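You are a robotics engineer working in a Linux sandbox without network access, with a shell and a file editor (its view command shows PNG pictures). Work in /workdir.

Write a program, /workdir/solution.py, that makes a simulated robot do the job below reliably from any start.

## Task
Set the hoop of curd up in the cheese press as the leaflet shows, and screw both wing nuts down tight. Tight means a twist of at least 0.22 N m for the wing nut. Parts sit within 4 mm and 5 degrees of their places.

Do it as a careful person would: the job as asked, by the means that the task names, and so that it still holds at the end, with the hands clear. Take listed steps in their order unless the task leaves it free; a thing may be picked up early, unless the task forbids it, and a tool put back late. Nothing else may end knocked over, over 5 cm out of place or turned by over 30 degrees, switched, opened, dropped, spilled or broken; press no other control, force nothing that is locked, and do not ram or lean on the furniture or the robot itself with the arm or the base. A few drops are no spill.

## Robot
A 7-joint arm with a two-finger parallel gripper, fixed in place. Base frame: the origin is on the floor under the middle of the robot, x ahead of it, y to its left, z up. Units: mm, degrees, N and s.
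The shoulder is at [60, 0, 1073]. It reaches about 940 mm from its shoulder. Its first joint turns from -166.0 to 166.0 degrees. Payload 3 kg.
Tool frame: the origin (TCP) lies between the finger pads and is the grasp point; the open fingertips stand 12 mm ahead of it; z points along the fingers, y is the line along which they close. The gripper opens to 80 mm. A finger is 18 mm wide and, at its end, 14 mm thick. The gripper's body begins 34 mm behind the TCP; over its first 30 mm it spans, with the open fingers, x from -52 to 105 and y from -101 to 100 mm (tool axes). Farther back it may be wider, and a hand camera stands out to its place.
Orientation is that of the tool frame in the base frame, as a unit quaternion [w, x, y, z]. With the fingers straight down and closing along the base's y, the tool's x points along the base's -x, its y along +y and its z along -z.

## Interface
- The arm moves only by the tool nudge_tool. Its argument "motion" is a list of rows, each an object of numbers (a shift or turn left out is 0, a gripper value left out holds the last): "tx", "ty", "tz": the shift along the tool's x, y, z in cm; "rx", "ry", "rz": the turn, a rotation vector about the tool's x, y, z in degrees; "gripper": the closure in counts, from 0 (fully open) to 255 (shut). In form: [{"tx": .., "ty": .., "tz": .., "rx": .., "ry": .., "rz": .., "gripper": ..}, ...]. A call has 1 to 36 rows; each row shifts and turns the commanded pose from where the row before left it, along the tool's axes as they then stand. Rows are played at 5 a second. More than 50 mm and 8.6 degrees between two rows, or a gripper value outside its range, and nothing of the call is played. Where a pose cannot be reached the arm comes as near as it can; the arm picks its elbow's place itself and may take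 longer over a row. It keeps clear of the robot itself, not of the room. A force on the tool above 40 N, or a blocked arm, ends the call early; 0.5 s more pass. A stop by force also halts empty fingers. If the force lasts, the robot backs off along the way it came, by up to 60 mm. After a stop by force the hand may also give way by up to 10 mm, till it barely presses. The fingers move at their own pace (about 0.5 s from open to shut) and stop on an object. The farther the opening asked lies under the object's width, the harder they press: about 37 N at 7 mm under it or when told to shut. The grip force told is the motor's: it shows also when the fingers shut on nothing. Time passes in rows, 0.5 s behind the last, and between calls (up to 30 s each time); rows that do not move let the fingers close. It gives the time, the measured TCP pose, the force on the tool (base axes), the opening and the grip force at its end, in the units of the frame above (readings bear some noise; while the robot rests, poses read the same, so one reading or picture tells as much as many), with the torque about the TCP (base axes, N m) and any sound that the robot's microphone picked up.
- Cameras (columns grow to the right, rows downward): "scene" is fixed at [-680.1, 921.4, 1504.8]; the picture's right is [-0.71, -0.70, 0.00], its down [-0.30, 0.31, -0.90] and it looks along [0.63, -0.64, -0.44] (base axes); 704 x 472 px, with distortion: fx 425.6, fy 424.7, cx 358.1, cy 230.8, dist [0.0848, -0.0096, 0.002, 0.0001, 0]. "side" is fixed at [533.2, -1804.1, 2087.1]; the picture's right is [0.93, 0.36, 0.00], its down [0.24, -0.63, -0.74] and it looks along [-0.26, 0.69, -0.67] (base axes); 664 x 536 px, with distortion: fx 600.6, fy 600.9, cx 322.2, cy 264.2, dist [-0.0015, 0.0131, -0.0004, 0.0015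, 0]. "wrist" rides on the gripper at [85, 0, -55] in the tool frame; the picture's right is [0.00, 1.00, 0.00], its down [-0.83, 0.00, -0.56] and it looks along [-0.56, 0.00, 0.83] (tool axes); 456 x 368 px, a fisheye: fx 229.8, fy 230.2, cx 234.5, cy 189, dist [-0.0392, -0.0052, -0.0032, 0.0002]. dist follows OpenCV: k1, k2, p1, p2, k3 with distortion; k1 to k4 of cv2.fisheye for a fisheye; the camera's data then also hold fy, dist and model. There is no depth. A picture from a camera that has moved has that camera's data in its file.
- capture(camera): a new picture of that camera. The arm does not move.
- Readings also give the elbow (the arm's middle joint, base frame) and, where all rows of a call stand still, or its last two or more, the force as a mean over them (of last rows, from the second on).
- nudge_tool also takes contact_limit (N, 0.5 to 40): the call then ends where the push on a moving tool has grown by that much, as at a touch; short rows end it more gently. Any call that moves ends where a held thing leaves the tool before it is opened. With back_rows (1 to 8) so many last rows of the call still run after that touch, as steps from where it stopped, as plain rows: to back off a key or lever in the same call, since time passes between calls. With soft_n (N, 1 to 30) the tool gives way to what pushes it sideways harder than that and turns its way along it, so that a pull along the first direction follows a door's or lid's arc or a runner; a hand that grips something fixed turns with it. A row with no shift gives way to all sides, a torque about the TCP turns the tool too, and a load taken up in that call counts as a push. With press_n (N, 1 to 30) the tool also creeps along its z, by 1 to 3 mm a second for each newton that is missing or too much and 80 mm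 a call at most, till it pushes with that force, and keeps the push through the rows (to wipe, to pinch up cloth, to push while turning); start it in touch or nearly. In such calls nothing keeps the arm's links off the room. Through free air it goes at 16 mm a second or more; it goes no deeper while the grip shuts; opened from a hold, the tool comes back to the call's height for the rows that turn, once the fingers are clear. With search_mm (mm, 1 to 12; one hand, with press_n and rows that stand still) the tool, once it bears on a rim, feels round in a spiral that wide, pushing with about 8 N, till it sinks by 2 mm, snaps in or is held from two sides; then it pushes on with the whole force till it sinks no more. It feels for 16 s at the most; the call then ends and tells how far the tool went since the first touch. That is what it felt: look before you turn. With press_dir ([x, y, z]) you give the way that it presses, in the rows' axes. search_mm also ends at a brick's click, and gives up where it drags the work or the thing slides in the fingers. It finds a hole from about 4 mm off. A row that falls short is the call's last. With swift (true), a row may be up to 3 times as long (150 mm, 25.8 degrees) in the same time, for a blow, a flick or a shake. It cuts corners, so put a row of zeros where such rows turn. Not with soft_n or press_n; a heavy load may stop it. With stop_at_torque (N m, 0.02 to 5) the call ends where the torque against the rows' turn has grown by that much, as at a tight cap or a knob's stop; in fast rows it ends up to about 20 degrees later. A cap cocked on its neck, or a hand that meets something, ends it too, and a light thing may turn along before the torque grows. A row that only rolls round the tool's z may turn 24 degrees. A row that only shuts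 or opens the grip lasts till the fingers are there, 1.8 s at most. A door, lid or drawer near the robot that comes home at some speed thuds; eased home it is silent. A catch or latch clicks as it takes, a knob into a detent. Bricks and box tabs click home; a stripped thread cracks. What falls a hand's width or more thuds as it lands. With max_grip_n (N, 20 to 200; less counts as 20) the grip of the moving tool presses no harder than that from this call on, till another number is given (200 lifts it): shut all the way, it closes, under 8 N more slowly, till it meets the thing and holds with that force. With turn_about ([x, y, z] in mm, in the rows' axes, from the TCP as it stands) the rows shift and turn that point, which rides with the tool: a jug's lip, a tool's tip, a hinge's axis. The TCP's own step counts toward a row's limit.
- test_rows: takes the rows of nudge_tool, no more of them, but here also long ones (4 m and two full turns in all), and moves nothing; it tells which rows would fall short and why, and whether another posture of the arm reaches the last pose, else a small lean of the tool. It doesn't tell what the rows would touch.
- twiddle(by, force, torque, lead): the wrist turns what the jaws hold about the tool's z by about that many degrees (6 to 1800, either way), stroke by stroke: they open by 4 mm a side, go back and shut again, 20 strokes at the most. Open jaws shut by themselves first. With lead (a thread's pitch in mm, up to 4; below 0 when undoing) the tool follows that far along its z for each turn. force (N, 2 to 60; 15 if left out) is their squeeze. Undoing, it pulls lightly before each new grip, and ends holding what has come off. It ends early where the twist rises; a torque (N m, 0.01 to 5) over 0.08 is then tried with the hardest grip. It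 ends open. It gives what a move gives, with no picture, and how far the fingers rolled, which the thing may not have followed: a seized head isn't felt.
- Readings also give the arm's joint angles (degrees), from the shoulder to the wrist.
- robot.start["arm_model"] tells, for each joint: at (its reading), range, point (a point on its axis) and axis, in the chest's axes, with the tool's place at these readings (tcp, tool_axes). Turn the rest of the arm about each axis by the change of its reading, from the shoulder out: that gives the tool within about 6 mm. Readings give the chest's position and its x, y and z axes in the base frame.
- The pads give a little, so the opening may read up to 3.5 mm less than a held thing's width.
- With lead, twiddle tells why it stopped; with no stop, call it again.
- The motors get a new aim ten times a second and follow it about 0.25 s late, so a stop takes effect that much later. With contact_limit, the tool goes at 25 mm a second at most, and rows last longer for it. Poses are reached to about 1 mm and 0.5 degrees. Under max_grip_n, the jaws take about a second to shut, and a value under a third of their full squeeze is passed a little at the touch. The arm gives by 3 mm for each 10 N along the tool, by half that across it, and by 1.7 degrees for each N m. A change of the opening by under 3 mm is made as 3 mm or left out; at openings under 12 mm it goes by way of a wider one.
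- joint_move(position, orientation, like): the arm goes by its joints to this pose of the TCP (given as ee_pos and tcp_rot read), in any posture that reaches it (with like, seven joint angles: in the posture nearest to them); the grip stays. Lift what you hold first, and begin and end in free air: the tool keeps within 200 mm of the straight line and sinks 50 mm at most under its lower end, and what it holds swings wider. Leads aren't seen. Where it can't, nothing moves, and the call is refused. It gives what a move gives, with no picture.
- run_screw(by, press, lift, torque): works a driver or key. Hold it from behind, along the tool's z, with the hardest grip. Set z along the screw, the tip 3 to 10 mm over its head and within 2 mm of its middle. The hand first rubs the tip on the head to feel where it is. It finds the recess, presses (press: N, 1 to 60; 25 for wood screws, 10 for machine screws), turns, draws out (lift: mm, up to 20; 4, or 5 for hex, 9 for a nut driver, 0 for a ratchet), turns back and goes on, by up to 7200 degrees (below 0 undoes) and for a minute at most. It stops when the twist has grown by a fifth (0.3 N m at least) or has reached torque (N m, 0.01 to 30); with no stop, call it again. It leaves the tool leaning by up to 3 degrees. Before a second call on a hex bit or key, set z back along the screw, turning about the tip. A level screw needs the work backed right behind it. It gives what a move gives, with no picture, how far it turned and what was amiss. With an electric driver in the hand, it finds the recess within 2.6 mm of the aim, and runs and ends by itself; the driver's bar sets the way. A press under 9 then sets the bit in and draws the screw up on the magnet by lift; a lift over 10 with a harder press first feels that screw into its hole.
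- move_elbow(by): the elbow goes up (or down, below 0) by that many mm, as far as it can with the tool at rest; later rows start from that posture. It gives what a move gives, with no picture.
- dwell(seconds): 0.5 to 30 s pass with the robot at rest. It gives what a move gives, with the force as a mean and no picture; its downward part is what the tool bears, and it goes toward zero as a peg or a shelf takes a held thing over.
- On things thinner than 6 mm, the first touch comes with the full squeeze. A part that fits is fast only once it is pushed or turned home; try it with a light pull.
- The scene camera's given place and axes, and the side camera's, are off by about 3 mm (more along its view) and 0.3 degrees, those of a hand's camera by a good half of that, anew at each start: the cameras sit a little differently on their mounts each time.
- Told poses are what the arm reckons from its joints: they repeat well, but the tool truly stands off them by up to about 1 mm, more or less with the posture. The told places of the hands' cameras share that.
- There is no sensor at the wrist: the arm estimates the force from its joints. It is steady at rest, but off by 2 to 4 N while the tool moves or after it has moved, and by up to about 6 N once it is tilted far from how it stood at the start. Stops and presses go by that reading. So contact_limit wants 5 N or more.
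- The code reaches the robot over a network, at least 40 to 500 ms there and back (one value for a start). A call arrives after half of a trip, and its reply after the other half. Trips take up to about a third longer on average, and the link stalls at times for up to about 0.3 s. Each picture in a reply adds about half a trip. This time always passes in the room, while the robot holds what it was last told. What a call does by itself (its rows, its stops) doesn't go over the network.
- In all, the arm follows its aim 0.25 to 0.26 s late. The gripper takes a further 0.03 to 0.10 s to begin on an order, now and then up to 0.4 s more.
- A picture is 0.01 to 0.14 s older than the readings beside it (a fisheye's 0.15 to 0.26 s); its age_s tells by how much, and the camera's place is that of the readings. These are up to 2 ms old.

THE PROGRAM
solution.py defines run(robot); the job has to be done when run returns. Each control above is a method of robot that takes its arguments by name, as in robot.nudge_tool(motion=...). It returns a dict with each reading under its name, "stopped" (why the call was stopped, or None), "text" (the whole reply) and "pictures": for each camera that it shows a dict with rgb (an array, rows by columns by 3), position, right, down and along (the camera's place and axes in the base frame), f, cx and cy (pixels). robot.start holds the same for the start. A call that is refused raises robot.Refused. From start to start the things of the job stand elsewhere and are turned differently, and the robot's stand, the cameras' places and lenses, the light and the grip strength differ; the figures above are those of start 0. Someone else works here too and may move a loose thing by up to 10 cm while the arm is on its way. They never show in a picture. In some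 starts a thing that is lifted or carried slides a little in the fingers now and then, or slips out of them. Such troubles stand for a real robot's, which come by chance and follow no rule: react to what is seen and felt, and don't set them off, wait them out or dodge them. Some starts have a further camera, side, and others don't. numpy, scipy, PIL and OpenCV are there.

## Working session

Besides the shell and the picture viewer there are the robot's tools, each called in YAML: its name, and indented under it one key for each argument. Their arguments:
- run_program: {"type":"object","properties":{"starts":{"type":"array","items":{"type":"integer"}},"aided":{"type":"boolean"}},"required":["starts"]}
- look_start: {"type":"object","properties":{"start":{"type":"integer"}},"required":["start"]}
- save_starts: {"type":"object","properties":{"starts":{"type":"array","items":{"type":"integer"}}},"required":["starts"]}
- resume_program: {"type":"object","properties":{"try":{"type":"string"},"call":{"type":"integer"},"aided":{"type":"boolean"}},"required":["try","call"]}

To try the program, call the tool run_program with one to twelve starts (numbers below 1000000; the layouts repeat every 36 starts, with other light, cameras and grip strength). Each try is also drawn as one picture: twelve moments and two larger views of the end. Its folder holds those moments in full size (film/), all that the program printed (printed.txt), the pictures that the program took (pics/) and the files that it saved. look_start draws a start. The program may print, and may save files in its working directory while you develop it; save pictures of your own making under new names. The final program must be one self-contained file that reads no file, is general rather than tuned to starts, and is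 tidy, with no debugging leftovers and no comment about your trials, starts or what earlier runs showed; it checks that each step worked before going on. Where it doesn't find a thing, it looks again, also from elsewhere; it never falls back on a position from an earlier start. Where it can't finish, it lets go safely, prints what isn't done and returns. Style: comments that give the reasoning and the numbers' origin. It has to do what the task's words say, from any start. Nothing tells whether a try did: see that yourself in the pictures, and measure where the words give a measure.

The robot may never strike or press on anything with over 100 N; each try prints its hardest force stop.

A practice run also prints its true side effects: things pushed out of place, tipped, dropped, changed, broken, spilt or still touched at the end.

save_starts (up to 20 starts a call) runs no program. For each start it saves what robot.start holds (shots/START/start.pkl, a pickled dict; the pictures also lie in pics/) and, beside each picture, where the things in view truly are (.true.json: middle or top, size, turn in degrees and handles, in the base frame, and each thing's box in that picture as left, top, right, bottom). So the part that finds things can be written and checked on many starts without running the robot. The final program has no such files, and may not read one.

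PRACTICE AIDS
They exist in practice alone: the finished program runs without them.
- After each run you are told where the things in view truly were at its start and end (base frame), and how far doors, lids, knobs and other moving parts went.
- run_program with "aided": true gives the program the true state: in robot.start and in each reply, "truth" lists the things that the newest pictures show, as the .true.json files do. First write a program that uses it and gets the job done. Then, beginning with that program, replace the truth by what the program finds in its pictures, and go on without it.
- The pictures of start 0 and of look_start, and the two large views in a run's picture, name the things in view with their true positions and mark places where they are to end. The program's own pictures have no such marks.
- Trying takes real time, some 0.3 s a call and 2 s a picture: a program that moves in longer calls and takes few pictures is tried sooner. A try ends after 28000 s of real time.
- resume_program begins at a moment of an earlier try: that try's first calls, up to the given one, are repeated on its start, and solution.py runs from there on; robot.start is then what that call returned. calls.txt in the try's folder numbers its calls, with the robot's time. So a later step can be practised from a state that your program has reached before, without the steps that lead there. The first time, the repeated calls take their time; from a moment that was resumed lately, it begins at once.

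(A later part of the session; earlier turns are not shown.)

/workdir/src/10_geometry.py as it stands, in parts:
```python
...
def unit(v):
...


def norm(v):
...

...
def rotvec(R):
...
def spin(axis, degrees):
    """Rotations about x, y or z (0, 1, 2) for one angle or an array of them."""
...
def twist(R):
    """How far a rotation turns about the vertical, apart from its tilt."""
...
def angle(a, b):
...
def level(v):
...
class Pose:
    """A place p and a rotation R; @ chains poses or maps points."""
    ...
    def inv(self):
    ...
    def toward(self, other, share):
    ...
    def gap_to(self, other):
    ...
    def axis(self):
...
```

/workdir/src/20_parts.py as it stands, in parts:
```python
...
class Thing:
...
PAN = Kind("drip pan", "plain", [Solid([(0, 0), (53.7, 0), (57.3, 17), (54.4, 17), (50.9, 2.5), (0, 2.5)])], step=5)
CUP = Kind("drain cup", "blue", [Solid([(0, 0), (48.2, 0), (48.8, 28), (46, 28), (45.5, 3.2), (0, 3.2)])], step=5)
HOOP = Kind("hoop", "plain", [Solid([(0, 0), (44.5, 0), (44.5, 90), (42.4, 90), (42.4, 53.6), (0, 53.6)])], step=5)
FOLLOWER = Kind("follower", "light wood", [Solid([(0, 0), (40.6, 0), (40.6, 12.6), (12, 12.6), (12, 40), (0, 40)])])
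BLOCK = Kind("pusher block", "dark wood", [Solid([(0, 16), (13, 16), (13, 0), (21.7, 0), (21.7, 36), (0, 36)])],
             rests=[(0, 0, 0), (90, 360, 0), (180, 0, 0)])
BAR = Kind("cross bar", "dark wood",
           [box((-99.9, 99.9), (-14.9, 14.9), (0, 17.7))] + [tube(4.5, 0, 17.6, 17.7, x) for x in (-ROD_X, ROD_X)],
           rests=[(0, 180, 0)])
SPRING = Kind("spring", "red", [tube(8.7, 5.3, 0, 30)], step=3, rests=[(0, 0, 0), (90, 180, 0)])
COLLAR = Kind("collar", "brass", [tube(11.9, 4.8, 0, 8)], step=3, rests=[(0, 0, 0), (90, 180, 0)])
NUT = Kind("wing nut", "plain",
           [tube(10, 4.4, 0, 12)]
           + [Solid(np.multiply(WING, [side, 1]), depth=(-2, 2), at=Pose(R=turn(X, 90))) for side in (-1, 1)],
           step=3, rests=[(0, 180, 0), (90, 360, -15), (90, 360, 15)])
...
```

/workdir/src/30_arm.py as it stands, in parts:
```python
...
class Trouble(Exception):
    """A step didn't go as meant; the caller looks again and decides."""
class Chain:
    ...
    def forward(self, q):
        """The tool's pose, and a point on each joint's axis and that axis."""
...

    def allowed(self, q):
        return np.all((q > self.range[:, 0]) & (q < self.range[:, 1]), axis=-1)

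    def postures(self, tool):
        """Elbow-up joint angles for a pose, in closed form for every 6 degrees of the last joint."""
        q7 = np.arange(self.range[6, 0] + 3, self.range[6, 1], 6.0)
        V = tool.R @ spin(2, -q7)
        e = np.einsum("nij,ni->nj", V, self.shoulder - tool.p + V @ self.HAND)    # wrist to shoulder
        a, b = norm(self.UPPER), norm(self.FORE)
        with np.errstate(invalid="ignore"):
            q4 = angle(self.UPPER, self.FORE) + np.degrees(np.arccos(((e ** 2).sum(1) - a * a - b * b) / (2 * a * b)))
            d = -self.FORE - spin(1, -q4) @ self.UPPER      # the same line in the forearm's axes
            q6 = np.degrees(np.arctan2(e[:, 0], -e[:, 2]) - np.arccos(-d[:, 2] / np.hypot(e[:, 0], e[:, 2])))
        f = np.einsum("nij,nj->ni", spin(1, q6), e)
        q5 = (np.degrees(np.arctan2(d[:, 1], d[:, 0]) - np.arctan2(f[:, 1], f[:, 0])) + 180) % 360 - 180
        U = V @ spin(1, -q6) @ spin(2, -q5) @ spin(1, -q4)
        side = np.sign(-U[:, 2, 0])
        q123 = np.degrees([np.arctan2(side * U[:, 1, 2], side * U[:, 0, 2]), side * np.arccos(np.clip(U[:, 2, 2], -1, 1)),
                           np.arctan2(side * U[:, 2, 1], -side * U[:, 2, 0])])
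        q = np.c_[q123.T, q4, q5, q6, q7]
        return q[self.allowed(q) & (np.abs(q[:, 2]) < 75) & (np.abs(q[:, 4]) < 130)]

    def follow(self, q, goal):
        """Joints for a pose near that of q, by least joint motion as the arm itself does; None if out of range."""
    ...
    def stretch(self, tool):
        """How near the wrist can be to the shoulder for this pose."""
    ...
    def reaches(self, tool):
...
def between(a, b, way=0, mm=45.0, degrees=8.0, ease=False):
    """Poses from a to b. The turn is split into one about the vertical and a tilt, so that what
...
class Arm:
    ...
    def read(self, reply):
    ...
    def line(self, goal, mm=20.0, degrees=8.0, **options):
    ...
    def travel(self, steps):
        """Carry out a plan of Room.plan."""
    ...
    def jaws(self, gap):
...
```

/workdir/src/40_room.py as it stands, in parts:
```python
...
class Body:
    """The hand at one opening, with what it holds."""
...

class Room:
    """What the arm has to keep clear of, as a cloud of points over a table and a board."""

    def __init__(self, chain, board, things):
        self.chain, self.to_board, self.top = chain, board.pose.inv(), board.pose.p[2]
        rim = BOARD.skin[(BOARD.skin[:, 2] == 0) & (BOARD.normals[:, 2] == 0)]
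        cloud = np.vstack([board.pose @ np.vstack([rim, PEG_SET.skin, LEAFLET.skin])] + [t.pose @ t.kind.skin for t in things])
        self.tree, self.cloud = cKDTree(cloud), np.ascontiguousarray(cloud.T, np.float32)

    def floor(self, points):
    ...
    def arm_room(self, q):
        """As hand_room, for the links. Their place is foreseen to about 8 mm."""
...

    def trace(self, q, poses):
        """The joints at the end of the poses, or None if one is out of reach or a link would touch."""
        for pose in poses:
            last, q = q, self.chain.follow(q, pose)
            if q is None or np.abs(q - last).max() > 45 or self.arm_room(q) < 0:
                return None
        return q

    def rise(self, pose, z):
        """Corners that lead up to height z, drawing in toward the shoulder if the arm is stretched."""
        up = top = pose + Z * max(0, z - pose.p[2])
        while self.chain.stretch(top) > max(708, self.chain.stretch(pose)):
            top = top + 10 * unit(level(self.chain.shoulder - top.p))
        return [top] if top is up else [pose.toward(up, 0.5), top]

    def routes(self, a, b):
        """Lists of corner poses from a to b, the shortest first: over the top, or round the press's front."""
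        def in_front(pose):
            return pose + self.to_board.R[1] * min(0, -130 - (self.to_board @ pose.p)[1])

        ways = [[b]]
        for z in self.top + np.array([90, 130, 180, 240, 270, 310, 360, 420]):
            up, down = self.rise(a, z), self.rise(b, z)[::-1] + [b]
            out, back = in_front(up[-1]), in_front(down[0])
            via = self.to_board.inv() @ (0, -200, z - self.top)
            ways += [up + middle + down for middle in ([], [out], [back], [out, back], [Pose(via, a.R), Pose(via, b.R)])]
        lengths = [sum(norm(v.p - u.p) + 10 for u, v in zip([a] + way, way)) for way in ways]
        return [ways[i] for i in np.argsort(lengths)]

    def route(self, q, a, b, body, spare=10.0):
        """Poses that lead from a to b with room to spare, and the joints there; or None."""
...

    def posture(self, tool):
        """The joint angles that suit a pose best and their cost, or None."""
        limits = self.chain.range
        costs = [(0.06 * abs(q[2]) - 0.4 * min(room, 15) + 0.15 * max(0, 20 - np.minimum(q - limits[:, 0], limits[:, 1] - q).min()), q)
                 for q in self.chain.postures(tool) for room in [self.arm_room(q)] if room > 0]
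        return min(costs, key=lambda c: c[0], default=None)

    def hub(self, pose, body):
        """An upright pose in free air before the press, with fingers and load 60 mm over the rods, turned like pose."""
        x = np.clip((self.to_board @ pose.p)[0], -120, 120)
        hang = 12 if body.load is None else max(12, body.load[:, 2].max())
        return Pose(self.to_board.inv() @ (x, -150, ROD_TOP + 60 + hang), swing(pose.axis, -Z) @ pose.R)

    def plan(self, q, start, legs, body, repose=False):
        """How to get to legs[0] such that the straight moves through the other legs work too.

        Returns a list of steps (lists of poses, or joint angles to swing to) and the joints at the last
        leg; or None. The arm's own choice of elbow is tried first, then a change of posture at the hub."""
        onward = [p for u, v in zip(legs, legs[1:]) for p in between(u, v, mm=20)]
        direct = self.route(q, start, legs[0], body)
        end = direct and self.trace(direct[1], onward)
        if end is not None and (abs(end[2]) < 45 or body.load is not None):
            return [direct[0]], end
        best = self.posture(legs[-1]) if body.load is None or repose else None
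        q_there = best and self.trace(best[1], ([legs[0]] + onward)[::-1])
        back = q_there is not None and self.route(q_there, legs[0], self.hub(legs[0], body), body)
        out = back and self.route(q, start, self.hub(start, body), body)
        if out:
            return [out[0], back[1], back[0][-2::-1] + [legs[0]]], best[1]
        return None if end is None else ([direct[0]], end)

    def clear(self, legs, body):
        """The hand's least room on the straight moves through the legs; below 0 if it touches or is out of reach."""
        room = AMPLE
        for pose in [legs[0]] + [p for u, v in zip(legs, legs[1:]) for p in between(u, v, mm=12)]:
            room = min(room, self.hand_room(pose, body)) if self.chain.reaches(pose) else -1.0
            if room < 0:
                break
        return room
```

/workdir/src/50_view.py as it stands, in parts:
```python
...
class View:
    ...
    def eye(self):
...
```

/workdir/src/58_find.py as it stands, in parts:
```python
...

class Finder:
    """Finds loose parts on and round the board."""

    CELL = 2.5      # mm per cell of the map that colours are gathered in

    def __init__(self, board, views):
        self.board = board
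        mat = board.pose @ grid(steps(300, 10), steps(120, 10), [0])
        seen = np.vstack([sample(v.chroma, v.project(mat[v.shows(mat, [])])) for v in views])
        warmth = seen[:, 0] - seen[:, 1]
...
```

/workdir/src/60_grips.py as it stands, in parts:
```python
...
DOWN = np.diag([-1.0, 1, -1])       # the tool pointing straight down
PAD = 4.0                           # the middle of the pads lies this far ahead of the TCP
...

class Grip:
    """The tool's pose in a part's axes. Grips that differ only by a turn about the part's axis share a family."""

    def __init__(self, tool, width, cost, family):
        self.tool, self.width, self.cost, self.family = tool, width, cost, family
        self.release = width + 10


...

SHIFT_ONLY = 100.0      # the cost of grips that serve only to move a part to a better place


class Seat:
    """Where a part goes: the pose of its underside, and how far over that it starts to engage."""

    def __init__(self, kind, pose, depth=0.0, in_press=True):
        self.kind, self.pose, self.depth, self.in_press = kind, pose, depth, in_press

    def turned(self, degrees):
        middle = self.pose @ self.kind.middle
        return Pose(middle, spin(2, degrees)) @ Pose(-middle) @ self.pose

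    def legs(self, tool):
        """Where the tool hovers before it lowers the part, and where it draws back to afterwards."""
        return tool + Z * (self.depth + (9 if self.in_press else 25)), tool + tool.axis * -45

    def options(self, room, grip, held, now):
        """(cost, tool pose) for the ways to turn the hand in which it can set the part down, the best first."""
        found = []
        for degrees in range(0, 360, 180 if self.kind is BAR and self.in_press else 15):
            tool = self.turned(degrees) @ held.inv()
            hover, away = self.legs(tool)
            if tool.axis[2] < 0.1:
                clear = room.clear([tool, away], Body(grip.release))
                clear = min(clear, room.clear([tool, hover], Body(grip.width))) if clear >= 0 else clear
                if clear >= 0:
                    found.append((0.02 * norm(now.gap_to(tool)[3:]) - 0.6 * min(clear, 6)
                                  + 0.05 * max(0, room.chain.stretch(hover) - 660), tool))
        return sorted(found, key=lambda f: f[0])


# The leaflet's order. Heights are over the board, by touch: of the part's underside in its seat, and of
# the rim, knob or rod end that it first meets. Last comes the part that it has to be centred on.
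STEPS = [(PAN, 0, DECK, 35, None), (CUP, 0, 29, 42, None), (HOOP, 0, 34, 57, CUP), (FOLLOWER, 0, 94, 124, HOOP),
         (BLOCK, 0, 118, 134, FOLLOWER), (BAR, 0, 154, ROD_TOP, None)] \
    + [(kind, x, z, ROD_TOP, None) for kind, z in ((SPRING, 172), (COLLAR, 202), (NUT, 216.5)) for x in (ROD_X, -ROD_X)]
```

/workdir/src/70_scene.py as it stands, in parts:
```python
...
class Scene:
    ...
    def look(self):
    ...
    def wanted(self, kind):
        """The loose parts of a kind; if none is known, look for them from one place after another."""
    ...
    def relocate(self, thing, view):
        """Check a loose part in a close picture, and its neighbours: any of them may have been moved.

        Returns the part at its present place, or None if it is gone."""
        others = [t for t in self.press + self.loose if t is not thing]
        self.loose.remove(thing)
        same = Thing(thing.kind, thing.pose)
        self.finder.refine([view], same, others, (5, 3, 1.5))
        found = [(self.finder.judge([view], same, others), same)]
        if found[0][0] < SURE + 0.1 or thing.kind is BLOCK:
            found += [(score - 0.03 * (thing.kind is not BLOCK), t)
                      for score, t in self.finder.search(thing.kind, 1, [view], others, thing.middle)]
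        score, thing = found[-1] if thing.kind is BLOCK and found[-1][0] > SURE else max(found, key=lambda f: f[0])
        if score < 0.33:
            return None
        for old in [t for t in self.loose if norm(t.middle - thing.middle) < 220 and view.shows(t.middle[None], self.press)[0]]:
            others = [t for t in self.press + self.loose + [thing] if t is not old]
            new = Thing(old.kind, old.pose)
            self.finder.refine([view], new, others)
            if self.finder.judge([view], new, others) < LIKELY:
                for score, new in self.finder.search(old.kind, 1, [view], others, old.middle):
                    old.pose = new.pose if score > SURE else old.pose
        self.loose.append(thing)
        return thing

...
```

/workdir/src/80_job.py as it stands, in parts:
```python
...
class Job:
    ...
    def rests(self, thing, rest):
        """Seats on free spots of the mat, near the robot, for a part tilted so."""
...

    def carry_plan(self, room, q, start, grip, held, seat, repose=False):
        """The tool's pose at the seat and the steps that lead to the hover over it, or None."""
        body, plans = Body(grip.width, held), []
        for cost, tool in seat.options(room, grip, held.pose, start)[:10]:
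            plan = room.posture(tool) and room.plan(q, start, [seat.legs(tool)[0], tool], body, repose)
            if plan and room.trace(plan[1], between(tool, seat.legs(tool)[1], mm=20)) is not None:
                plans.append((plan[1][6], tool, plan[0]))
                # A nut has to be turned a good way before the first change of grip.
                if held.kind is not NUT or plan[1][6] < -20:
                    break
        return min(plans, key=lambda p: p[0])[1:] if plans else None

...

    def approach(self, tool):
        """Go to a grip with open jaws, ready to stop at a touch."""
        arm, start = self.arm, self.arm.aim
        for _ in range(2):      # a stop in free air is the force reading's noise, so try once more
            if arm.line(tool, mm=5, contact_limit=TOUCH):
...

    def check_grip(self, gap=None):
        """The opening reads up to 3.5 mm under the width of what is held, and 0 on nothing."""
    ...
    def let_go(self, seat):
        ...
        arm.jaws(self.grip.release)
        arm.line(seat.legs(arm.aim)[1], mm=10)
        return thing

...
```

```bash
cd /workdir
python3 - <<'EOF'
p='src/60_grips.py'; s=open(p).read()
a=s.index('class Grip:'); b=s.index("# The leaflet's order.")
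s=s[:a]+'''SHIFT_ONLY = 100.0                  # the cost of grips that serve only to move a part to a better place


class Grip:
    """The tool's pose in a part's axes, and the part's pose in the tool's once the pads have squared it.

    Grips that differ only by a turn about the part's axis share a family."""

    def __init__(self, tool, held, width, cost, family):
        self.tool, self.held, self.width, self.cost, self.family = tool, held, width, cost, family
        self.release = width + 10


@functools.cache
def grips(kind):
    found = []
    ends = [Pose()] + [Pose(Z * kind.height, spin(0, 180))] * (kind in (SPRING, COLLAR, BAR))    # alike either way up

    def add(pads, width, pitches, turns=range(0, 360, 15), backs=(0,), rolls=(0,), cost=0.0, frame=np.eye(3), squared=False):
        """The pads' middle at a point; the tool pitched about the closing line, drawn back and rolled."""
        def tool(pitch, back, roll):
            R = frame @ spin(0, roll) @ DOWN @ spin(1, pitch)
            return Pose(np.array(pads) - (PAD + back) * R[:, 2], R)

        for pitch, back, roll in itertools.product(pitches, backs, rolls):
            price, family = cost + 0.08 * abs(pitch) + 0.5 * back + 0.3 * abs(roll - rolls[0]), len(found)
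            at, held = tool(pitch, back, roll), tool(pitch, back, 0 if squared else roll)
            found.extend(Grip(end @ Pose(R=spin(2, a)) @ at, (Pose(R=spin(2, a)) @ held).inv(), width, price, family)
                         for a in turns for end in ends)

    slight, any_pitch = (0, -10, 10, -20, 20, 30), range(-90, 91, 10)
    if kind is PAN:         # its wall leans out by 12 degrees, and the pan hangs level only if the pads do too
        add((0, 55.4, 15), 4, slight, rolls=(-12,))
        add((0, -55.4, 15), 4, slight, rolls=(12,))
    elif kind in (CUP, HOOP):
        wall, height = (47.0, 26) if kind is CUP else (43.0, 80)
        for side in (-1, 1):
            add((0, side * wall, height), 3, slight)
    elif kind is FOLLOWER:
        add((0, 0, 29), 24, range(-50, 61, 10))
    elif kind is BLOCK:
        add((0, 0, 25), 43.4, range(-180, 180, 10), backs=(0, 5))
    elif kind is BAR:       # off its middle, so that the hand passes the rod and the fingers miss the hoop
        for x, cost in ((-38, 0), (-30, 2), (-48, 2)):
            add((x, 0, 11.5), 29.6, (0, -10, 10), turns=(0, 180), cost=cost)
    elif kind is SPRING:
        add((0, 0, 20), 17.6, any_pitch, backs=(0, 4, 6, 8))
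        add((0, 0, 21), 17.6, slight, rolls=(0, -10, 10, -20, 20), cost=1, squared=True)
        add((0, 0, 15), 30, range(-40, 41, 10), turns=(0, 180), backs=(5, 7), cost=SHIFT_ONLY, frame=spin(0, 90))
    elif kind is COLLAR:
        add((0, 0, 3), 23.6, any_pitch, backs=(0, 3, 6, 8))
    else:                   # only an upright hand on the hub can turn the nut; one that lies is taken by its wings' tips
        add((0, 0, 10.5), 19.6, (0,), turns=(0, 180))
        add((0, 0, 10.5), 19.6, range(-50, 51, 10), turns=(0, 180), backs=(0, 3), cost=SHIFT_ONLY)
        add((0, 0, 17), 45.5, range(-180, 180, 10), turns=(0, 180), backs=(0, 3, 5, 7), rolls=(0, -8, 8, -15, 15),
            cost=SHIFT_ONLY + 10, frame=spin(2, 90))
    return found


def best_first(candidates, appraise):
    """Yields the results of appraise, the cheapest first, and appraises no more candidates than that needs.

    Candidates are (cost, item); appraise(item) gives None, or a further cost and a result."""
    waiting = []
    for cost, item in sorted(candidates, key=lambda c: c[0]) + [(np.inf, None)]:
        while waiting and waiting[0][0] <= cost:
            yield waiting.pop(0)[1]
        appraisal = item and appraise(item)
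        if appraisal:
            waiting = sorted(waiting + [(cost + appraisal[0], appraisal[1])], key=lambda w: w[0])


class Seat:
    """Where a part goes: the pose of its underside, and how far over that it starts to engage."""

    def __init__(self, kind, pose, depth=0.0, in_press=True):
        self.kind, self.pose, self.depth, self.in_press = kind, pose, depth, in_press

    def turned(self, degrees):
        middle = self.pose @ self.kind.middle
        return Pose(middle, spin(2, degrees)) @ Pose(-middle) @ self.pose

    def hover(self, tool):
        return tool + Z * (self.depth + (9 if self.in_press else 25))

    @staticmethod
    def away(tool):
        return tool + tool.axis * -45

    def tools(self, room, grip, held, now):
        """Yields the poses in which the hand can set the part down, the best first."""
        def appraise(tool):
            clear = room.clear([tool, self.away(tool)], Body(grip.release))
            clear = min(clear, room.clear([tool, self.hover(tool)], Body(grip.width))) if clear >= 0 else clear
            postures = clear >= 0 and room.postures(tool)
            return postures and (0.6 * max(0, 6 - clear) + postures[0][0]
                                 + 0.05 * max(0, room.chain.stretch(self.hover(tool)) - 660), tool)

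        tools = [self.turned(a) @ held.inv() for a in range(0, 360, 180 if self.kind is BAR and self.in_press else 15)]
        return best_first([(0.02 * norm(now.gap_to(t)[3:]), t) for t in tools if t.axis[2] < 0.1], appraise)


'''+s[b:]
open(p,'w').write(s)

p='src/40_room.py'; s=open(p).read()
a=s.index('    def posture('); b=s.index('    def hub(')
s=s[:a]+'''    def strain(self, q):
        """A cost for the elbow's lean and for joints near their ends."""
        ends = np.minimum(q - self.chain.range[:, 0], self.chain.range[:, 1] - q)
        return 4 * abs(self.chain.forward(q)[2][3, 2]) + 0.01 * abs(q[2]) + 0.2 * max(0, 20 - ends.min())

    def postures(self, tool):
        """(cost, joint angles) for the postures in which the links keep clear at this pose, the best first."""
        rooms = [(self.arm_room(q), q) for q in self.chain.postures(tool)]
        return sorted(((self.strain(q) + 0.3 * max(0, 15 - room), q) for room, q in rooms if room > 0), key=lambda c: c[0])

'''+s[b:]
a=s.index('    def plan('); b=s.index('    def clear(')
s=s[:a]+'''    def plan(self, q, start, legs, body, repose=True):
        """How to get to legs[0] such that the straight moves through the other legs work too.

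        Returns a list of steps (lists of poses, or joint angles to swing to) and the joints at the last
        leg; or None. The arm's own choice of elbow is tried first, then a change of posture at the hub."""
        def onward(q, legs):
            return self.trace(q, [p for u, v in zip(legs, legs[1:]) for p in between(u, v, mm=20)], 4)

        direct = self.route(q, start, legs[0], body)
        end = direct and onward(direct[1], legs)
        plan = None if end is None else ([direct[0]], end)
        if not repose or plan and self.strain(end) < (3 if body.load is None else 6):
            return plan
        out = self.route(q, start, self.hub(start, body), body)
        for _, q_deep in self.postures(legs[:2][-1])[:3] if out else ():
            q_first, end = onward(q_deep, legs[:2][::-1]), onward(q_deep, legs[1:])
            if q_first is not None and end is not None and not (plan and self.strain(plan[1]) < self.strain(end) + 1.5):
                back = self.route(q_first, legs[0], self.hub(legs[0], body), body)
                if back:
                    return [out[0], back[1], back[0][-2::-1] + [legs[0]]], end
        return plan

'''+s[b:]
s=s.replace('''    def trace(self, q, poses):
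        """The joints at the end of the poses, or None if one is out of reach or a link would touch."""
        for pose in poses:
            last, q = q, self.chain.follow(q, pose)
            if q is None or''','''    def trace(self, q, poses, spare=0):
        """The joints at the end of the poses, or None if one is out of reach or a link would touch."""
        for pose in poses:
            last, q = q, self.chain.follow(q, pose)
            if q is None or not self.chain.allowed(q, spare) or''')
open(p,'w').write(s)

p='src/30_arm.py'; s=open(p).read()
s=s.replace('''    def allowed(self, q):
        return np.all((q > self.range[:, 0]) & (q < self.range[:, 1]), axis=-1)''','''    def allowed(self, q, spare=0):
        return np.all((q > self.range[:, 0] + spare) & (q < self.range[:, 1] - spare), axis=-1)''')
s=s.replace("(np.abs(q[:, 2]) < 75)","(np.abs(q[:, 2]) < 85)")
open(p,'w').write(s)

p='src/80_job.py'; s=open(p).read()
a=s.index('    def carry_plan('); b=s.index('    def approach(')
s=s[:a]+'''    def carry_plan(self, room, q, start, grip, held, seat, repose):
        """The tool's pose at the seat and the steps that lead to the hover over it, or None."""
        body, plans = Body(grip.width, held), []
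        for tool in itertools.islice(seat.tools(room, grip, held.pose, start), 8):
            plan = room.plan(q, start, [seat.hover(tool), tool, seat.away(tool)], body, repose)
            if plan:
                plans.append((plan[1][6], tool, plan[0]))
                # A nut has to be turned a good way before the first change of grip.
                if held.kind is not NUT or not seat.in_press or -130 < plan[1][6] < -60:
                    return plans[-1][1:]
        return min(plans, key=lambda p: abs(p[0] + 110))[1:] if plans else None

    def holds(self, thing, room, seats):
        """Yields (grip, opening, pose to look from, pose to grip at) for the ways to take a part, the best first."""
        rest, fitting = self.scene.room(thing), {}

        def appraise(grip):
            tool = thing.pose @ grip.tool
            for extra, gap, back in ((0, 17, -tool.axis), (1, 17, Z), (3, 9, -tool.axis), (4, 9, Z)):
                before, gap = tool + back * 55, grip.width + gap
                clear = room.clear([tool, before], Body(gap))
                if clear >= 0:
                    if grip.family not in fitting:
                        fitting[grip.family] = any(any(seat.tools(rest, grip, grip.held, tool)) for seat in seats)
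                    postures = fitting[grip.family] and room.postures(tool)
                    if postures and rest.clear([tool, self.lifted(thing, tool)], Body(grip.width)) >= 0:
                        return (extra + postures[0][0] + 1.2 * max(0, 3.5 - clear)
                                + 0.08 * max(0, room.chain.stretch(tool) - 680), (grip, gap, before, tool))
                    break
            return None

        candidates = []
        for grip in grips(thing.kind):
            R = thing.pose.R @ grip.tool.R
            if R[2, 2] < -0.4 and abs(R[2, 1]) < 0.36 and (grip.cost < SHIFT_ONLY or not seats[0].in_press) \\
                    and room.chain.reaches(thing.pose @ grip.tool):
                candidates.append((grip.cost + 0.08 * angle(R[:, 2], -Z) + 0.025 * norm(rotvec(R @ self.arm.aim.R.T)), grip))
        return best_first(candidates, appraise)

    def choose(self, thing, seats):
        """A way to take the part that also lets the hand set it into one of the seats: (hold, seat, steps) or None."""
        room, rest = self.scene.room(), self.scene.room(thing)
        for count, hold in enumerate(itertools.islice(self.holds(thing, room, seats), 25)):
            grip, gap, before, tool = hold
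            lifted = self.lifted(thing, tool)
            plan = room.plan(self.arm.q, self.arm.aim, [before, tool, lifted], Body(min(gap, self.arm.gap)))
            for seat in seats if plan else ():
                if self.carry_plan(rest, plan[1], lifted, grip, Thing(thing.kind, grip.held), seat, count > 2):
                    return hold, seat, plan[0]
        return None

    def lifted(self, thing, tool):
        """40 mm up, which clears the pegs, or out of the press; at full stretch it draws in on the way."""
        height = (self.scene.base.pose.inv() @ thing.pose.p)[2]
        entry = next(step[3] for step in STEPS if step[0] is thing.kind) if height > 20 else 0
        return rise(self.arm.chain, tool, tool.p[2] + max(40, entry + 12 - height))[-1]

    def decide(self, things, step):
        """(part, hold, seat, steps): straight into the press if that can be done, else to a better place on the mat."""
        for rest in (None, 0, 90):
            for thing in things:
                seats = [self.seat(step)] if rest is None else self.rests(thing, rest) if rest == 0 or thing.tilt > 45 else []
                choice = seats and self.choose(thing, seats)
                if choice:
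                    return (thing, *choice)
        raise Trouble(f"no way to grip the {step[0].name}")

    # ------------------------------------------------------------ taking and setting down

    def reach(self, step):
        """Bring the open hand before a part for this step, and look at it from there: (part, grip, pose to grip at, seat)."""
        arm, scene, seen = self.arm, self.scene, None
        for _ in range(6):
            things = [seen] if seen else sorted(scene.wanted(step[0]), key=lambda t: t.tilt > 45)
            if not things:
                raise Trouble(f"the {step[0].name} isn't in sight")
            thing, (grip, gap, before, tool), seat, plan = self.decide(things, step)
            if gap < arm.gap - 3:
                arm.jaws(gap)
            arm.travel(plan)
            if gap > arm.gap + 3:
                arm.jaws(gap)
            seen = scene.relocate(thing, scene.look())
            if seen:
                tool = seen.pose @ thing.pose.inv() @ tool
                off = before.gap_to(tool)
                if norm(seen.middle - thing.middle) < 12 and norm(off[3:]) < 12 \\
                        and scene.room().clear([tool, tool + before.p - (thing.pose @ grip.tool).p], Body(gap)) > -1:
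                    return seen, grip, tool, seat
        raise Trouble(f"the {step[0].name} isn't where it was seen")

    def pick(self, step):
        """Take a part for this step, and tell where it is to go."""
        arm = self.arm
        thing, grip, tool, seat = self.reach(step)
        gap, shift = arm.gap, arm.aim.p - tool.p
        arm.line(tool + unit(min((-tool.axis, Z), key=lambda way: angle(way, shift))) * 45)
        self.approach(tool)
        arm.jaws(0)
        self.scene.loose.remove(thing)
        # The pads centre and square the part; along them it stays where it stood.
        miss = arm.tool.inv() @ tool
        self.held = Thing(thing.kind, Pose(miss.p * [1, 0, 1], spin(1, rotvec(miss.R)[1])) @ grip.held)
        self.grip = grip
        self.check_grip(gap)
        done = arm.line(self.lifted(thing, arm.aim), mm=10)
        self.check_grip(gap)
        if not done:
            raise Trouble(f"stopped while lifting: {arm.stopped}")
        return seat

'''+s[b:]
s=s.replace("seat.legs(tool)[0]","seat.hover(tool)").replace("seat.legs(arm.aim)[1]","seat.away(arm.aim)")
s=s.replace("self.grip, self.held, seat) \\\n","self.grip, self.held, seat, False) \\\n")
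open(p,'w').write(s)

p='src/40_room.py'; s=open(p).read()
a=s.index('    def rise('); b=s.index('    def routes(')
s=s[:a]+s[b:]
s=s.replace('''class Room:
''','''def rise(chain, pose, z):
    """Corners that lead up to height z, drawing in toward the shoulder if the arm is stretched."""
    up = top = pose + Z * max(0, z - pose.p[2])
    while chain.stretch(top) > max(704, chain.stretch(pose)):
        top = top + 5 * unit(level(chain.shoulder - top.p))
    return [top] if top is up else [pose.toward(up, 0.5), top]


class Room:
''').replace("self.rise(a, z), self.rise(b, z)","rise(self.chain, a, z), rise(self.chain, b, z)")
open(p,'w').write(s)

p='src/70_scene.py'; s=open(p).read()
s=s.replace('''        if score < 0.33:
            return None
''','''        if score < 0.33:
            return None
        thing.pose = nearest(thing, same.pose)
''')
open(p,'w').write(s)
p='src/20_parts.py'; s=open(p).read()
open(p,'w').write(s)
p='src/58_find.py'; s=open(p).read()
s=s.replace('''class Finder:
''','''def nearest(thing, pose):
    """Of the poses in which a part looks as it does, the one nearest to the given pose."""
    alike = []
    for end in [Pose()] + [Pose(Z * thing.kind.height, spin(0, 180))] * (thing.kind in (SPRING, COLLAR, BAR)):
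        about_axis = twist((thing.pose @ end).R.T @ pose.R)
        alike.append(thing.pose @ end @ Pose(R=spin(2, 180 * round(about_axis / 180) if thing.kind in (BAR, NUT) else about_axis)))
    return min(alike, key=lambda p: norm(p.gap_to(pose)[3:]))


class Finder:
''')
open(p,'w').write(s)
EOF
cd dev && export OMP_NUM_THREADS=1 OPENBLAS_NUM_THREADS=1 && (timeout 560 python3 fake.py 0 20 24 4 3 27 > /tmp/f0.txt 2>&1 & timeout 560 python3 fake.py 11 21 13 31 1 2 > /tmp/f1.txt 2>&1; wait); cat /tmp/f0.txt /tmp/f1.txt | cut -c1-220
```

```text
Traceback (most recent call last):
  File "/workdir/dev/fake.py", line 47, in <module>
    for n in sys.argv[1:]: test(int(n))
                           ~~~~^^^^^^^^
  File "/workdir/dev/fake.py", line 43, in test
    try: job.work(); job.stand_clear()
         ~~~~~~~~^^
  File "src", line 1848, in work
  File "src", line 1833, in attempt
  File "src", line 1708, in put_in
  File "src", line 1561, in pick
  File "src", line 1554, in reach
TypeError: unsupported operand type(s) for -: 'Pose' and 'float'
Traceback (most recent call last):
  File "/workdir/dev/fake.py", line 47, in <module>
    for n in sys.argv[1:]: test(int(n))
                           ~~~~^^^^^^^^
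  File "/workdir/dev/fake.py", line 43, in test
    try: job.work(); job.stand_clear()
         ~~~~~~~~^^
  File "src", line 1848, in work
  File "src", line 1833, in attempt
  File "src", line 1708, in put_in
  File "src", line 1561, in pick
  File "src", line 1554, in reach
TypeError: unsupported operand type(s) for -: 'Pose' and 'float'
```

```bash
cd /workdir; wc -l src/*.py dev/*.py; cat src/10_geometry.py src/20_parts.py
```

```text
   207 src/10_geometry.py
    89 src/20_parts.py
   173 src/30_arm.py
   183 src/40_room.py
   202 src/50_view.py
    94 src/55_fit.py
   173 src/58_find.py
   116 src/60_grips.py
   193 src/70_scene.py
   445 src/80_job.py
     8 dev/build.py
    18 dev/cam.py
    51 dev/exp1.py
    23 dev/exp2.py
    42 dev/exp3.py
    25 dev/exp4.py
    31 dev/exp5.py
    47 dev/fake.py
    29 dev/feas.py
    32 dev/lib0.py
    72 dev/log.py
    22 dev/m1.py
    36 dev/m2.py
    19 dev/m3.py
    17 dev/m4.py
    45 dev/m5.py
    44 dev/m6.py
    20 dev/m7.py
    73 dev/meas.py
    17 dev/nulls.py
    11 dev/sheet.py
    15 dev/t1.py
    28 dev/t2.py
    11 dev/t3.py
    17 dev/t4.py
    30 dev/t5.py
    15 dev/truth.py
    42 dev/vis.py
    22 dev/world.py
  2737 total
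import copy
import functools
import itertools

import cv2
import numpy as np
from scipy.spatial import cKDTree
from scipy.spatial.transform import Rotation

X, Y, Z = np.eye(3)


# ---------------------------------------------------------------- geometry

def unit(v):
    v = np.asarray(v, float)
    return v / (np.linalg.norm(v, axis=-1, keepdims=True) + 1e-12)


def norm(v):
    return float(np.linalg.norm(v))


def from_rotvec(v):
    return cv2.Rodrigues(np.radians(v))[0]


def rotvec(R):
    return np.degrees(cv2.Rodrigues(np.ascontiguousarray(R))[0].ravel())


def turn(axis, degrees):
    return from_rotvec(unit(axis) * degrees)


def spin(axis, degrees):
    """Rotations about x, y or z (0, 1, 2) for one angle or an array of them."""
    t = np.radians(degrees)
    R = np.zeros(np.shape(t) + (3, 3))
    i, j = (axis + 1) % 3, (axis + 2) % 3
    R[..., axis, axis], R[..., i, i], R[..., j, j], R[..., j, i], R[..., i, j] = 1, np.cos(t), np.cos(t), np.sin(t), -np.sin(t)
    return R


def twist(R):
    """How far a rotation turns about the vertical, apart from its tilt."""
    return float(np.degrees(np.arctan2(R[1, 0] - R[0, 1], R[0, 0] + R[1, 1])))


def angle(a, b):
    return float(np.degrees(np.arccos(np.clip(unit(a) @ unit(b), -1, 1))))


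def swing(a, b):
    """The smallest rotation that takes direction a to direction b."""
    axis = np.cross(a, b)
    if norm(axis) < 1e-9:
        axis = np.cross(a, X if abs(unit(a)[0]) < 0.9 else Y)
    return turn(axis, angle(a, b))


def heading(v):
    return float(np.degrees(np.arctan2(v[1], v[0])))


def level(v):
    return np.array([v[0], v[1], 0.0])


class Pose:
    """A place p and a rotation R; @ chains poses or maps points."""

    def __init__(self, p=(0, 0, 0), R=np.eye(3)):
        self.p, self.R = np.array(p, float), np.array(R, float)

    def __matmul__(self, other):
        if isinstance(other, Pose):
            return Pose(self.R @ other.p + self.p, self.R @ other.R)
        return np.asarray(other, float) @ self.R.T + self.p

    def __add__(self, shift):
        return Pose(self.p + shift, self.R)

    def inv(self):
        return Pose(-self.R.T @ self.p, self.R.T)

    def moved(self, d):
        """Shifted by d[:3] and turned about its own origin by the rotation vector d[3:]."""
        return Pose(self.p + d[:3], from_rotvec(d[3:]) @ self.R)

    def toward(self, other, share):
        return self.moved(share * self.gap_to(other))

    def gap_to(self, other):
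        return np.r_[other.p - self.p, rotvec(other.R @ self.R.T)]

    @property
    def axis(self):
        return self.R[:, 2]


class Solid:
    """A flat outline that is either spun about z (as r, z pairs) or given a thickness along z."""

    CELL = 0.25     # mm per cell of the outline's raster

    def __init__(self, outline, depth=None, at=Pose(), faint=()):
        self.outline, self.depth, self.at, self.faint = np.array(outline, float), depth, at, faint
        self.to_local = at.inv()
        ahead = np.roll(self.outline, -1, 0)
        area = np.sum(self.outline[:, 0] * ahead[:, 1] - self.outline[:, 1] * ahead[:, 0])
        self.normals = unit((ahead - self.outline)[:, ::-1] * [1, -1]) * np.sign(area)
        low, high = self.outline.min(0), self.outline.max(0)
        self.origin = low - 2 * self.CELL
        cells = (self.outline - self.origin) / self.CELL
        self.raster = np.zeros(np.ceil(cells.max(0)[::-1]).astype(int) + 3, np.uint8)
        cv2.fillPoly(self.raster, [np.round(cells * 8).astype(np.int32)], 1, shift=3)
        if depth is None:
            self.low, self.high = np.array([-high[0], -high[0], low[1]]), np.array([high[0], high[0], high[1]])
        else:
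            self.low, self.high = np.r_[low, depth[0]], np.r_[high, depth[1]]

    def contains(self, q):
        """For points in the solid's own axes."""
        flat = (np.hypot(q[..., 0], q[..., 1]), q[..., 2]) if self.depth is None else (q[..., 0], q[..., 1])
        i, j = (np.clip((flat[k] - self.origin[k]) / self.CELL + 0.5, 0, self.raster.shape[1 - k] - 1).astype(int)
                for k in (0, 1))
        return (self.raster[j, i] > 0) & (q[..., 2] >= self.low[2]) & (q[..., 2] <= self.high[2])

    def hides(self, eye, points):
        """Which points the solid hides from the eye: their rays are sampled where they cross its box."""
        eye, points = self.to_local @ eye, self.to_local @ points
        ray = eye - points + 1e-9
        a, b = (self.low - points) / ray, (self.high - points) / ray
        length = np.linalg.norm(ray, axis=1)
        first = np.maximum(np.minimum(a, b).max(1), 1.0 / length)    # a point doesn't hide itself
        last = np.minimum(np.maximum(a, b).min(1), 1)
        hidden = first < last
        if hidden.any():
            steps = int(np.clip(((last - first) * length)[hidden].max() / 0.8, 4, 120))
            t = first[hidden, None] + (last - first)[hidden, None] * np.linspace(0, 1, steps)
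            hidden[hidden] = self.contains(points[hidden, None] + t[..., None] * ray[hidden, None]).any(1)
        return hidden

    def skin(self, step):
        """Points spread over the surface, and their outward normals."""
        found = []
        for a, b, n in zip(self.outline, np.roll(self.outline, -1, 0), self.normals):
            for u, v in np.linspace(a, b, int(np.ceil(norm(b - a) / step)) + 1):
                if self.depth is not None:
                    z = np.linspace(*self.depth, int(np.ceil(np.ptp(self.depth) / step)) + 1)
                    found.append(np.c_[u + 0 * z, v + 0 * z, z, np.tile([n[0], n[1], 0], (len(z), 1))])
                elif max(a[0], b[0]) > 0:
                    t = np.linspace(0, 2 * np.pi, max(8, int(6.3 * u / step)), endpoint=False)
                    c, s = np.cos(t), np.sin(t)
                    found.append(np.c_[u * c, u * s, v + 0 * t, n[0] * c, n[0] * s, n[1] + 0 * t])
        if self.depth is not None:
            grid = np.mgrid[self.low[0]:self.high[0]:step, self.low[1]:self.high[1]:step].reshape(2, -1).T + step / 2
            for z, side in zip(self.depth, (-1, 1)):
                face = np.c_[grid, np.tile([z, 0, 0, side], (len(grid), 1))]
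                found.append(face[self.contains(face[:, :3])])
        found = np.vstack(found)
        return self.at @ found[:, :3], found[:, 3:] @ self.at.R.T

    def edges(self, eye, step):
        """Points on the rims and outlines that may show from the eye, with their tangents.

        The third array holds the same points a hair off the surface, for the test of what is hidden."""
        eye = self.to_local @ eye
        out, ahead, normals = self.outline, np.roll(self.outline, -1, 0), self.normals
        corners = unit(normals + np.roll(normals, 1, 0))
        found = []

        def line(a, b, off):
            count = max(1, int(norm(b - a) / step))
            points = a + (b - a) * ((np.arange(count) + 0.5) / count)[:, None]
            found.append((points, np.tile(unit(b - a), (count, 1)), points + 0.5 * off))

        for k, (a, b, n, c) in enumerate(zip(out, ahead, normals, corners)):
            if self.depth is None:
                if a[0] > 0 and k not in self.faint:
                    t = np.linspace(0, 2 * np.pi, max(12, int(6.3 * a[0] / step)), endpoint=False)
                    radial = np.c_[np.cos(t), np.sin(t), 0 * t]
                    points = a[0] * radial + a[1] * Z
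                    found.append((points, np.cross(Z, radial), points + 0.5 * (c[0] * radial + c[1] * Z)))
                if n[0] > 0.5:
                    # The outline of a cone runs where its normal is square to the line of sight.
                    cosine = (a[0] - n[1] * (eye[2] - a[1]) / n[0]) / (np.hypot(eye[0], eye[1]) + 1e-9)
                    for side in (-1, 1) if abs(cosine) < 1 else ():
                        t = np.arctan2(eye[1], eye[0]) + side * np.arccos(cosine)
                        radial = np.array([np.cos(t), np.sin(t), 0])
                        line(a[0] * radial + a[1] * Z, b[0] * radial + b[1] * Z, radial)
            else:
                for z, side in zip(self.depth, (-1, 1)):
                    line(np.r_[a, z], np.r_[b, z], unit(np.r_[n, side]))
                if n @ normals[k - 1] < 0.3:
                    line(np.r_[a, self.depth[0]], np.r_[a, self.depth[1]], np.r_[c, 0])
        points, tangents, lifted = (np.vstack(column) for column in zip(*found))
        return self.at @ points, tangents @ self.at.R.T, self.at @ lifted


def box(x, y, z):
    return Solid([(x[0], y[0]), (x[1], y[0]), (x[1], y[1]), (x[0], y[1])], depth=z)


def tube(outer, inner, low, high, x=0.0, y=0.0, faint=()):
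    return Solid([(inner, low), (outer, low), (outer, high), (inner, high)], at=Pose((x, y, 0)), faint=faint)


# ---------------------------------------------------------------- the parts
# Sizes in mm, measured by fitting these shapes to close pictures. Each part's origin is the
# middle of its underside as it sits in the press.

class Kind:
    """What all parts of one name share. rests lists how it may lie: its tilt about x, the turn
    about the vertical after which it looks the same again (0 for any), and its roll about its axis."""

    def __init__(self, name, colour, solids, step=4.0, rests=((0, 0, 0),)):
        self.name, self.colour, self.solids, self.rests = name, colour, solids, rests
        self.pieces, normals = zip(*(s.skin(step) for s in solids))
        self.skin, self.normals = np.vstack(self.pieces), np.vstack(normals)
        self.low, self.high = self.skin.min(0), self.skin.max(0)
        self.radius, self.height = self.high[0], self.high[2]
        self.middle = (self.low + self.high) * Z / 2
        self.reach = np.linalg.norm(self.skin - self.middle, axis=1).max()


class Thing:
    def __init__(self, kind, pose):
        self.kind, self.pose = kind, pose

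    @property
    def middle(self):
        return self.pose @ self.kind.middle

    @property
    def tilt(self):
        return angle(self.pose.axis, Z)

    def hides(self, eye, points):
        ray = points - eye
        along = np.clip(ray @ (self.middle - eye) / (ray ** 2).sum(1), 0, 1)
        near = np.linalg.norm(eye + along[:, None] * ray - self.middle, axis=1) < self.kind.reach
        if near.any():
            local = self.pose.inv()
            near[near] = np.any([s.hides(local @ eye, local @ points[near]) for s in self.kind.solids], 0)
        return near

    def overlaps(self, other):
        """Whether the two would be in each other, by more than a fit's error."""
        if norm(self.middle - other.middle) > self.kind.reach + other.kind.reach:
            return False
        points = (other.pose.inv() @ self.pose) @ self.kind.skin
        return np.any([s.contains(s.to_local @ points) for s in other.kind.solids], 0).mean() > 0.08


DECK = 24.5         # top of the press's wooden base
ROD_X = 82.0        # the rods stand this far from its middle
ROD_TOP = 220.0
BOARD_THICK = 12.0
PEGS = [(150, -35), (205, -35), (150, 25), (205, 25)]   # in the board's axes; the collars come on two
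WING = [(10, 1.6), (23.3, 15.3), (22.3, 20.8), (18.8, 23.3), (11.4, 20.1), (7, 12.5)]

BASE = Kind("press base", "dark wood",
            [box((-104.9, 104.9), (-61.8, 61.8), (0, 22.8))]
            + [tube(3.9, 0, DECK + 6, ROD_TOP, x, faint=(1,)) for x in (-ROD_X, ROD_X)]
            + [tube(2.4, 0, DECK, DECK + 10, x, y) for x in (-41.8, 41.8) for y in (-41.8, 41.8)],
            step=5, rests=[(0, 180, 0)])
PAN = Kind("drip pan", "plain", [Solid([(0, 0), (53.7, 0), (57.3, 17), (54.4, 17), (50.9, 2.5), (0, 2.5)])], step=5)
CUP = Kind("drain cup", "blue", [Solid([(0, 0), (48.2, 0), (48.8, 28), (46, 28), (45.5, 3.2), (0, 3.2)])], step=5)
HOOP = Kind("hoop", "plain", [Solid([(0, 0), (44.5, 0), (44.5, 90), (42.4, 90), (42.4, 53.6), (0, 53.6)])], step=5)
FOLLOWER = Kind("follower", "light wood", [Solid([(0, 0), (40.6, 0), (40.6, 12.6), (12, 12.6), (12, 40), (0, 40)])])
BLOCK = Kind("pusher block", "dark wood", [Solid([(0, 16), (13, 16), (13, 0), (21.7, 0), (21.7, 36), (0, 36)])],
             rests=[(0, 0, 0), (90, 360, 0), (180, 0, 0)])
BAR = Kind("cross bar", "dark wood",
           [box((-99.9, 99.9), (-14.9, 14.9), (0, 17.7))] + [tube(4.5, 0, 17.6, 17.7, x) for x in (-ROD_X, ROD_X)],
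           rests=[(0, 180, 0)])
SPRING = Kind("spring", "red", [tube(8.7, 5.3, 0, 30)], step=3, rests=[(0, 0, 0), (90, 180, 0)])
COLLAR = Kind("collar", "brass", [tube(11.9, 4.8, 0, 8)], step=3, rests=[(0, 0, 0), (90, 180, 0)])
NUT = Kind("wing nut", "plain",
           [tube(10, 4.4, 0, 12)]
           + [Solid(np.multiply(WING, [side, 1]), depth=(-2, 2), at=Pose(R=turn(X, 90))) for side in (-1, 1)],
           step=3, rests=[(0, 180, 0), (90, 360, -15), (90, 360, 15)])
BOARD = Kind("board", "mat", [box((-329.8, 329.8), (-149.7, 149.7), (-BOARD_THICK, 0)), box((-322.1, 322.1), (-141.9, 141.9), (-0.1, 0))],
             step=8)
PEG_SET = Kind("pegs", "light wood", [tube(4, 0, 0, 18, x, y) for x, y in PEGS])
# The leaflet leans back behind the board. This slab is larger than it and stands a little before it.
LEAFLET = Kind("leaflet", "plain", [Solid([(-295, 0), (208, 0), (208, 340), (-295, 340)], depth=(-1, 0),
                                          at=Pose((0, 163, -BOARD_THICK), turn(X, 54)))], step=12)

# A finger, from its pad's face outward, and a slightly larger shape for what it hides.
UPRIGHT = Pose(R=[[0, 0, 1], [1, 0, 0], [0, 1, 0]])
FINGER = Kind("finger", "plain", [Solid([(9.1, -4.8), (9.1, 9.6), (14.2, 9.6), (14.2, -4.8), (15.2, -4.9), (26.5, -22.2),
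                                         (26.5, -35), (17.4, -35), (17.4, -22.2), (8.3, -4.9)], (-9.4, 9.4), UPRIGHT)])
FINGER_SHADE = Kind("finger", "plain", [Solid([(-0.3, -5), (-0.3, 12.5), (16, 12.5), (17, -3), (28, -20), (28, -35),
                                               (12, -35), (12, -20), (8, -5)], (-10, 10), UPRIGHT)])
```

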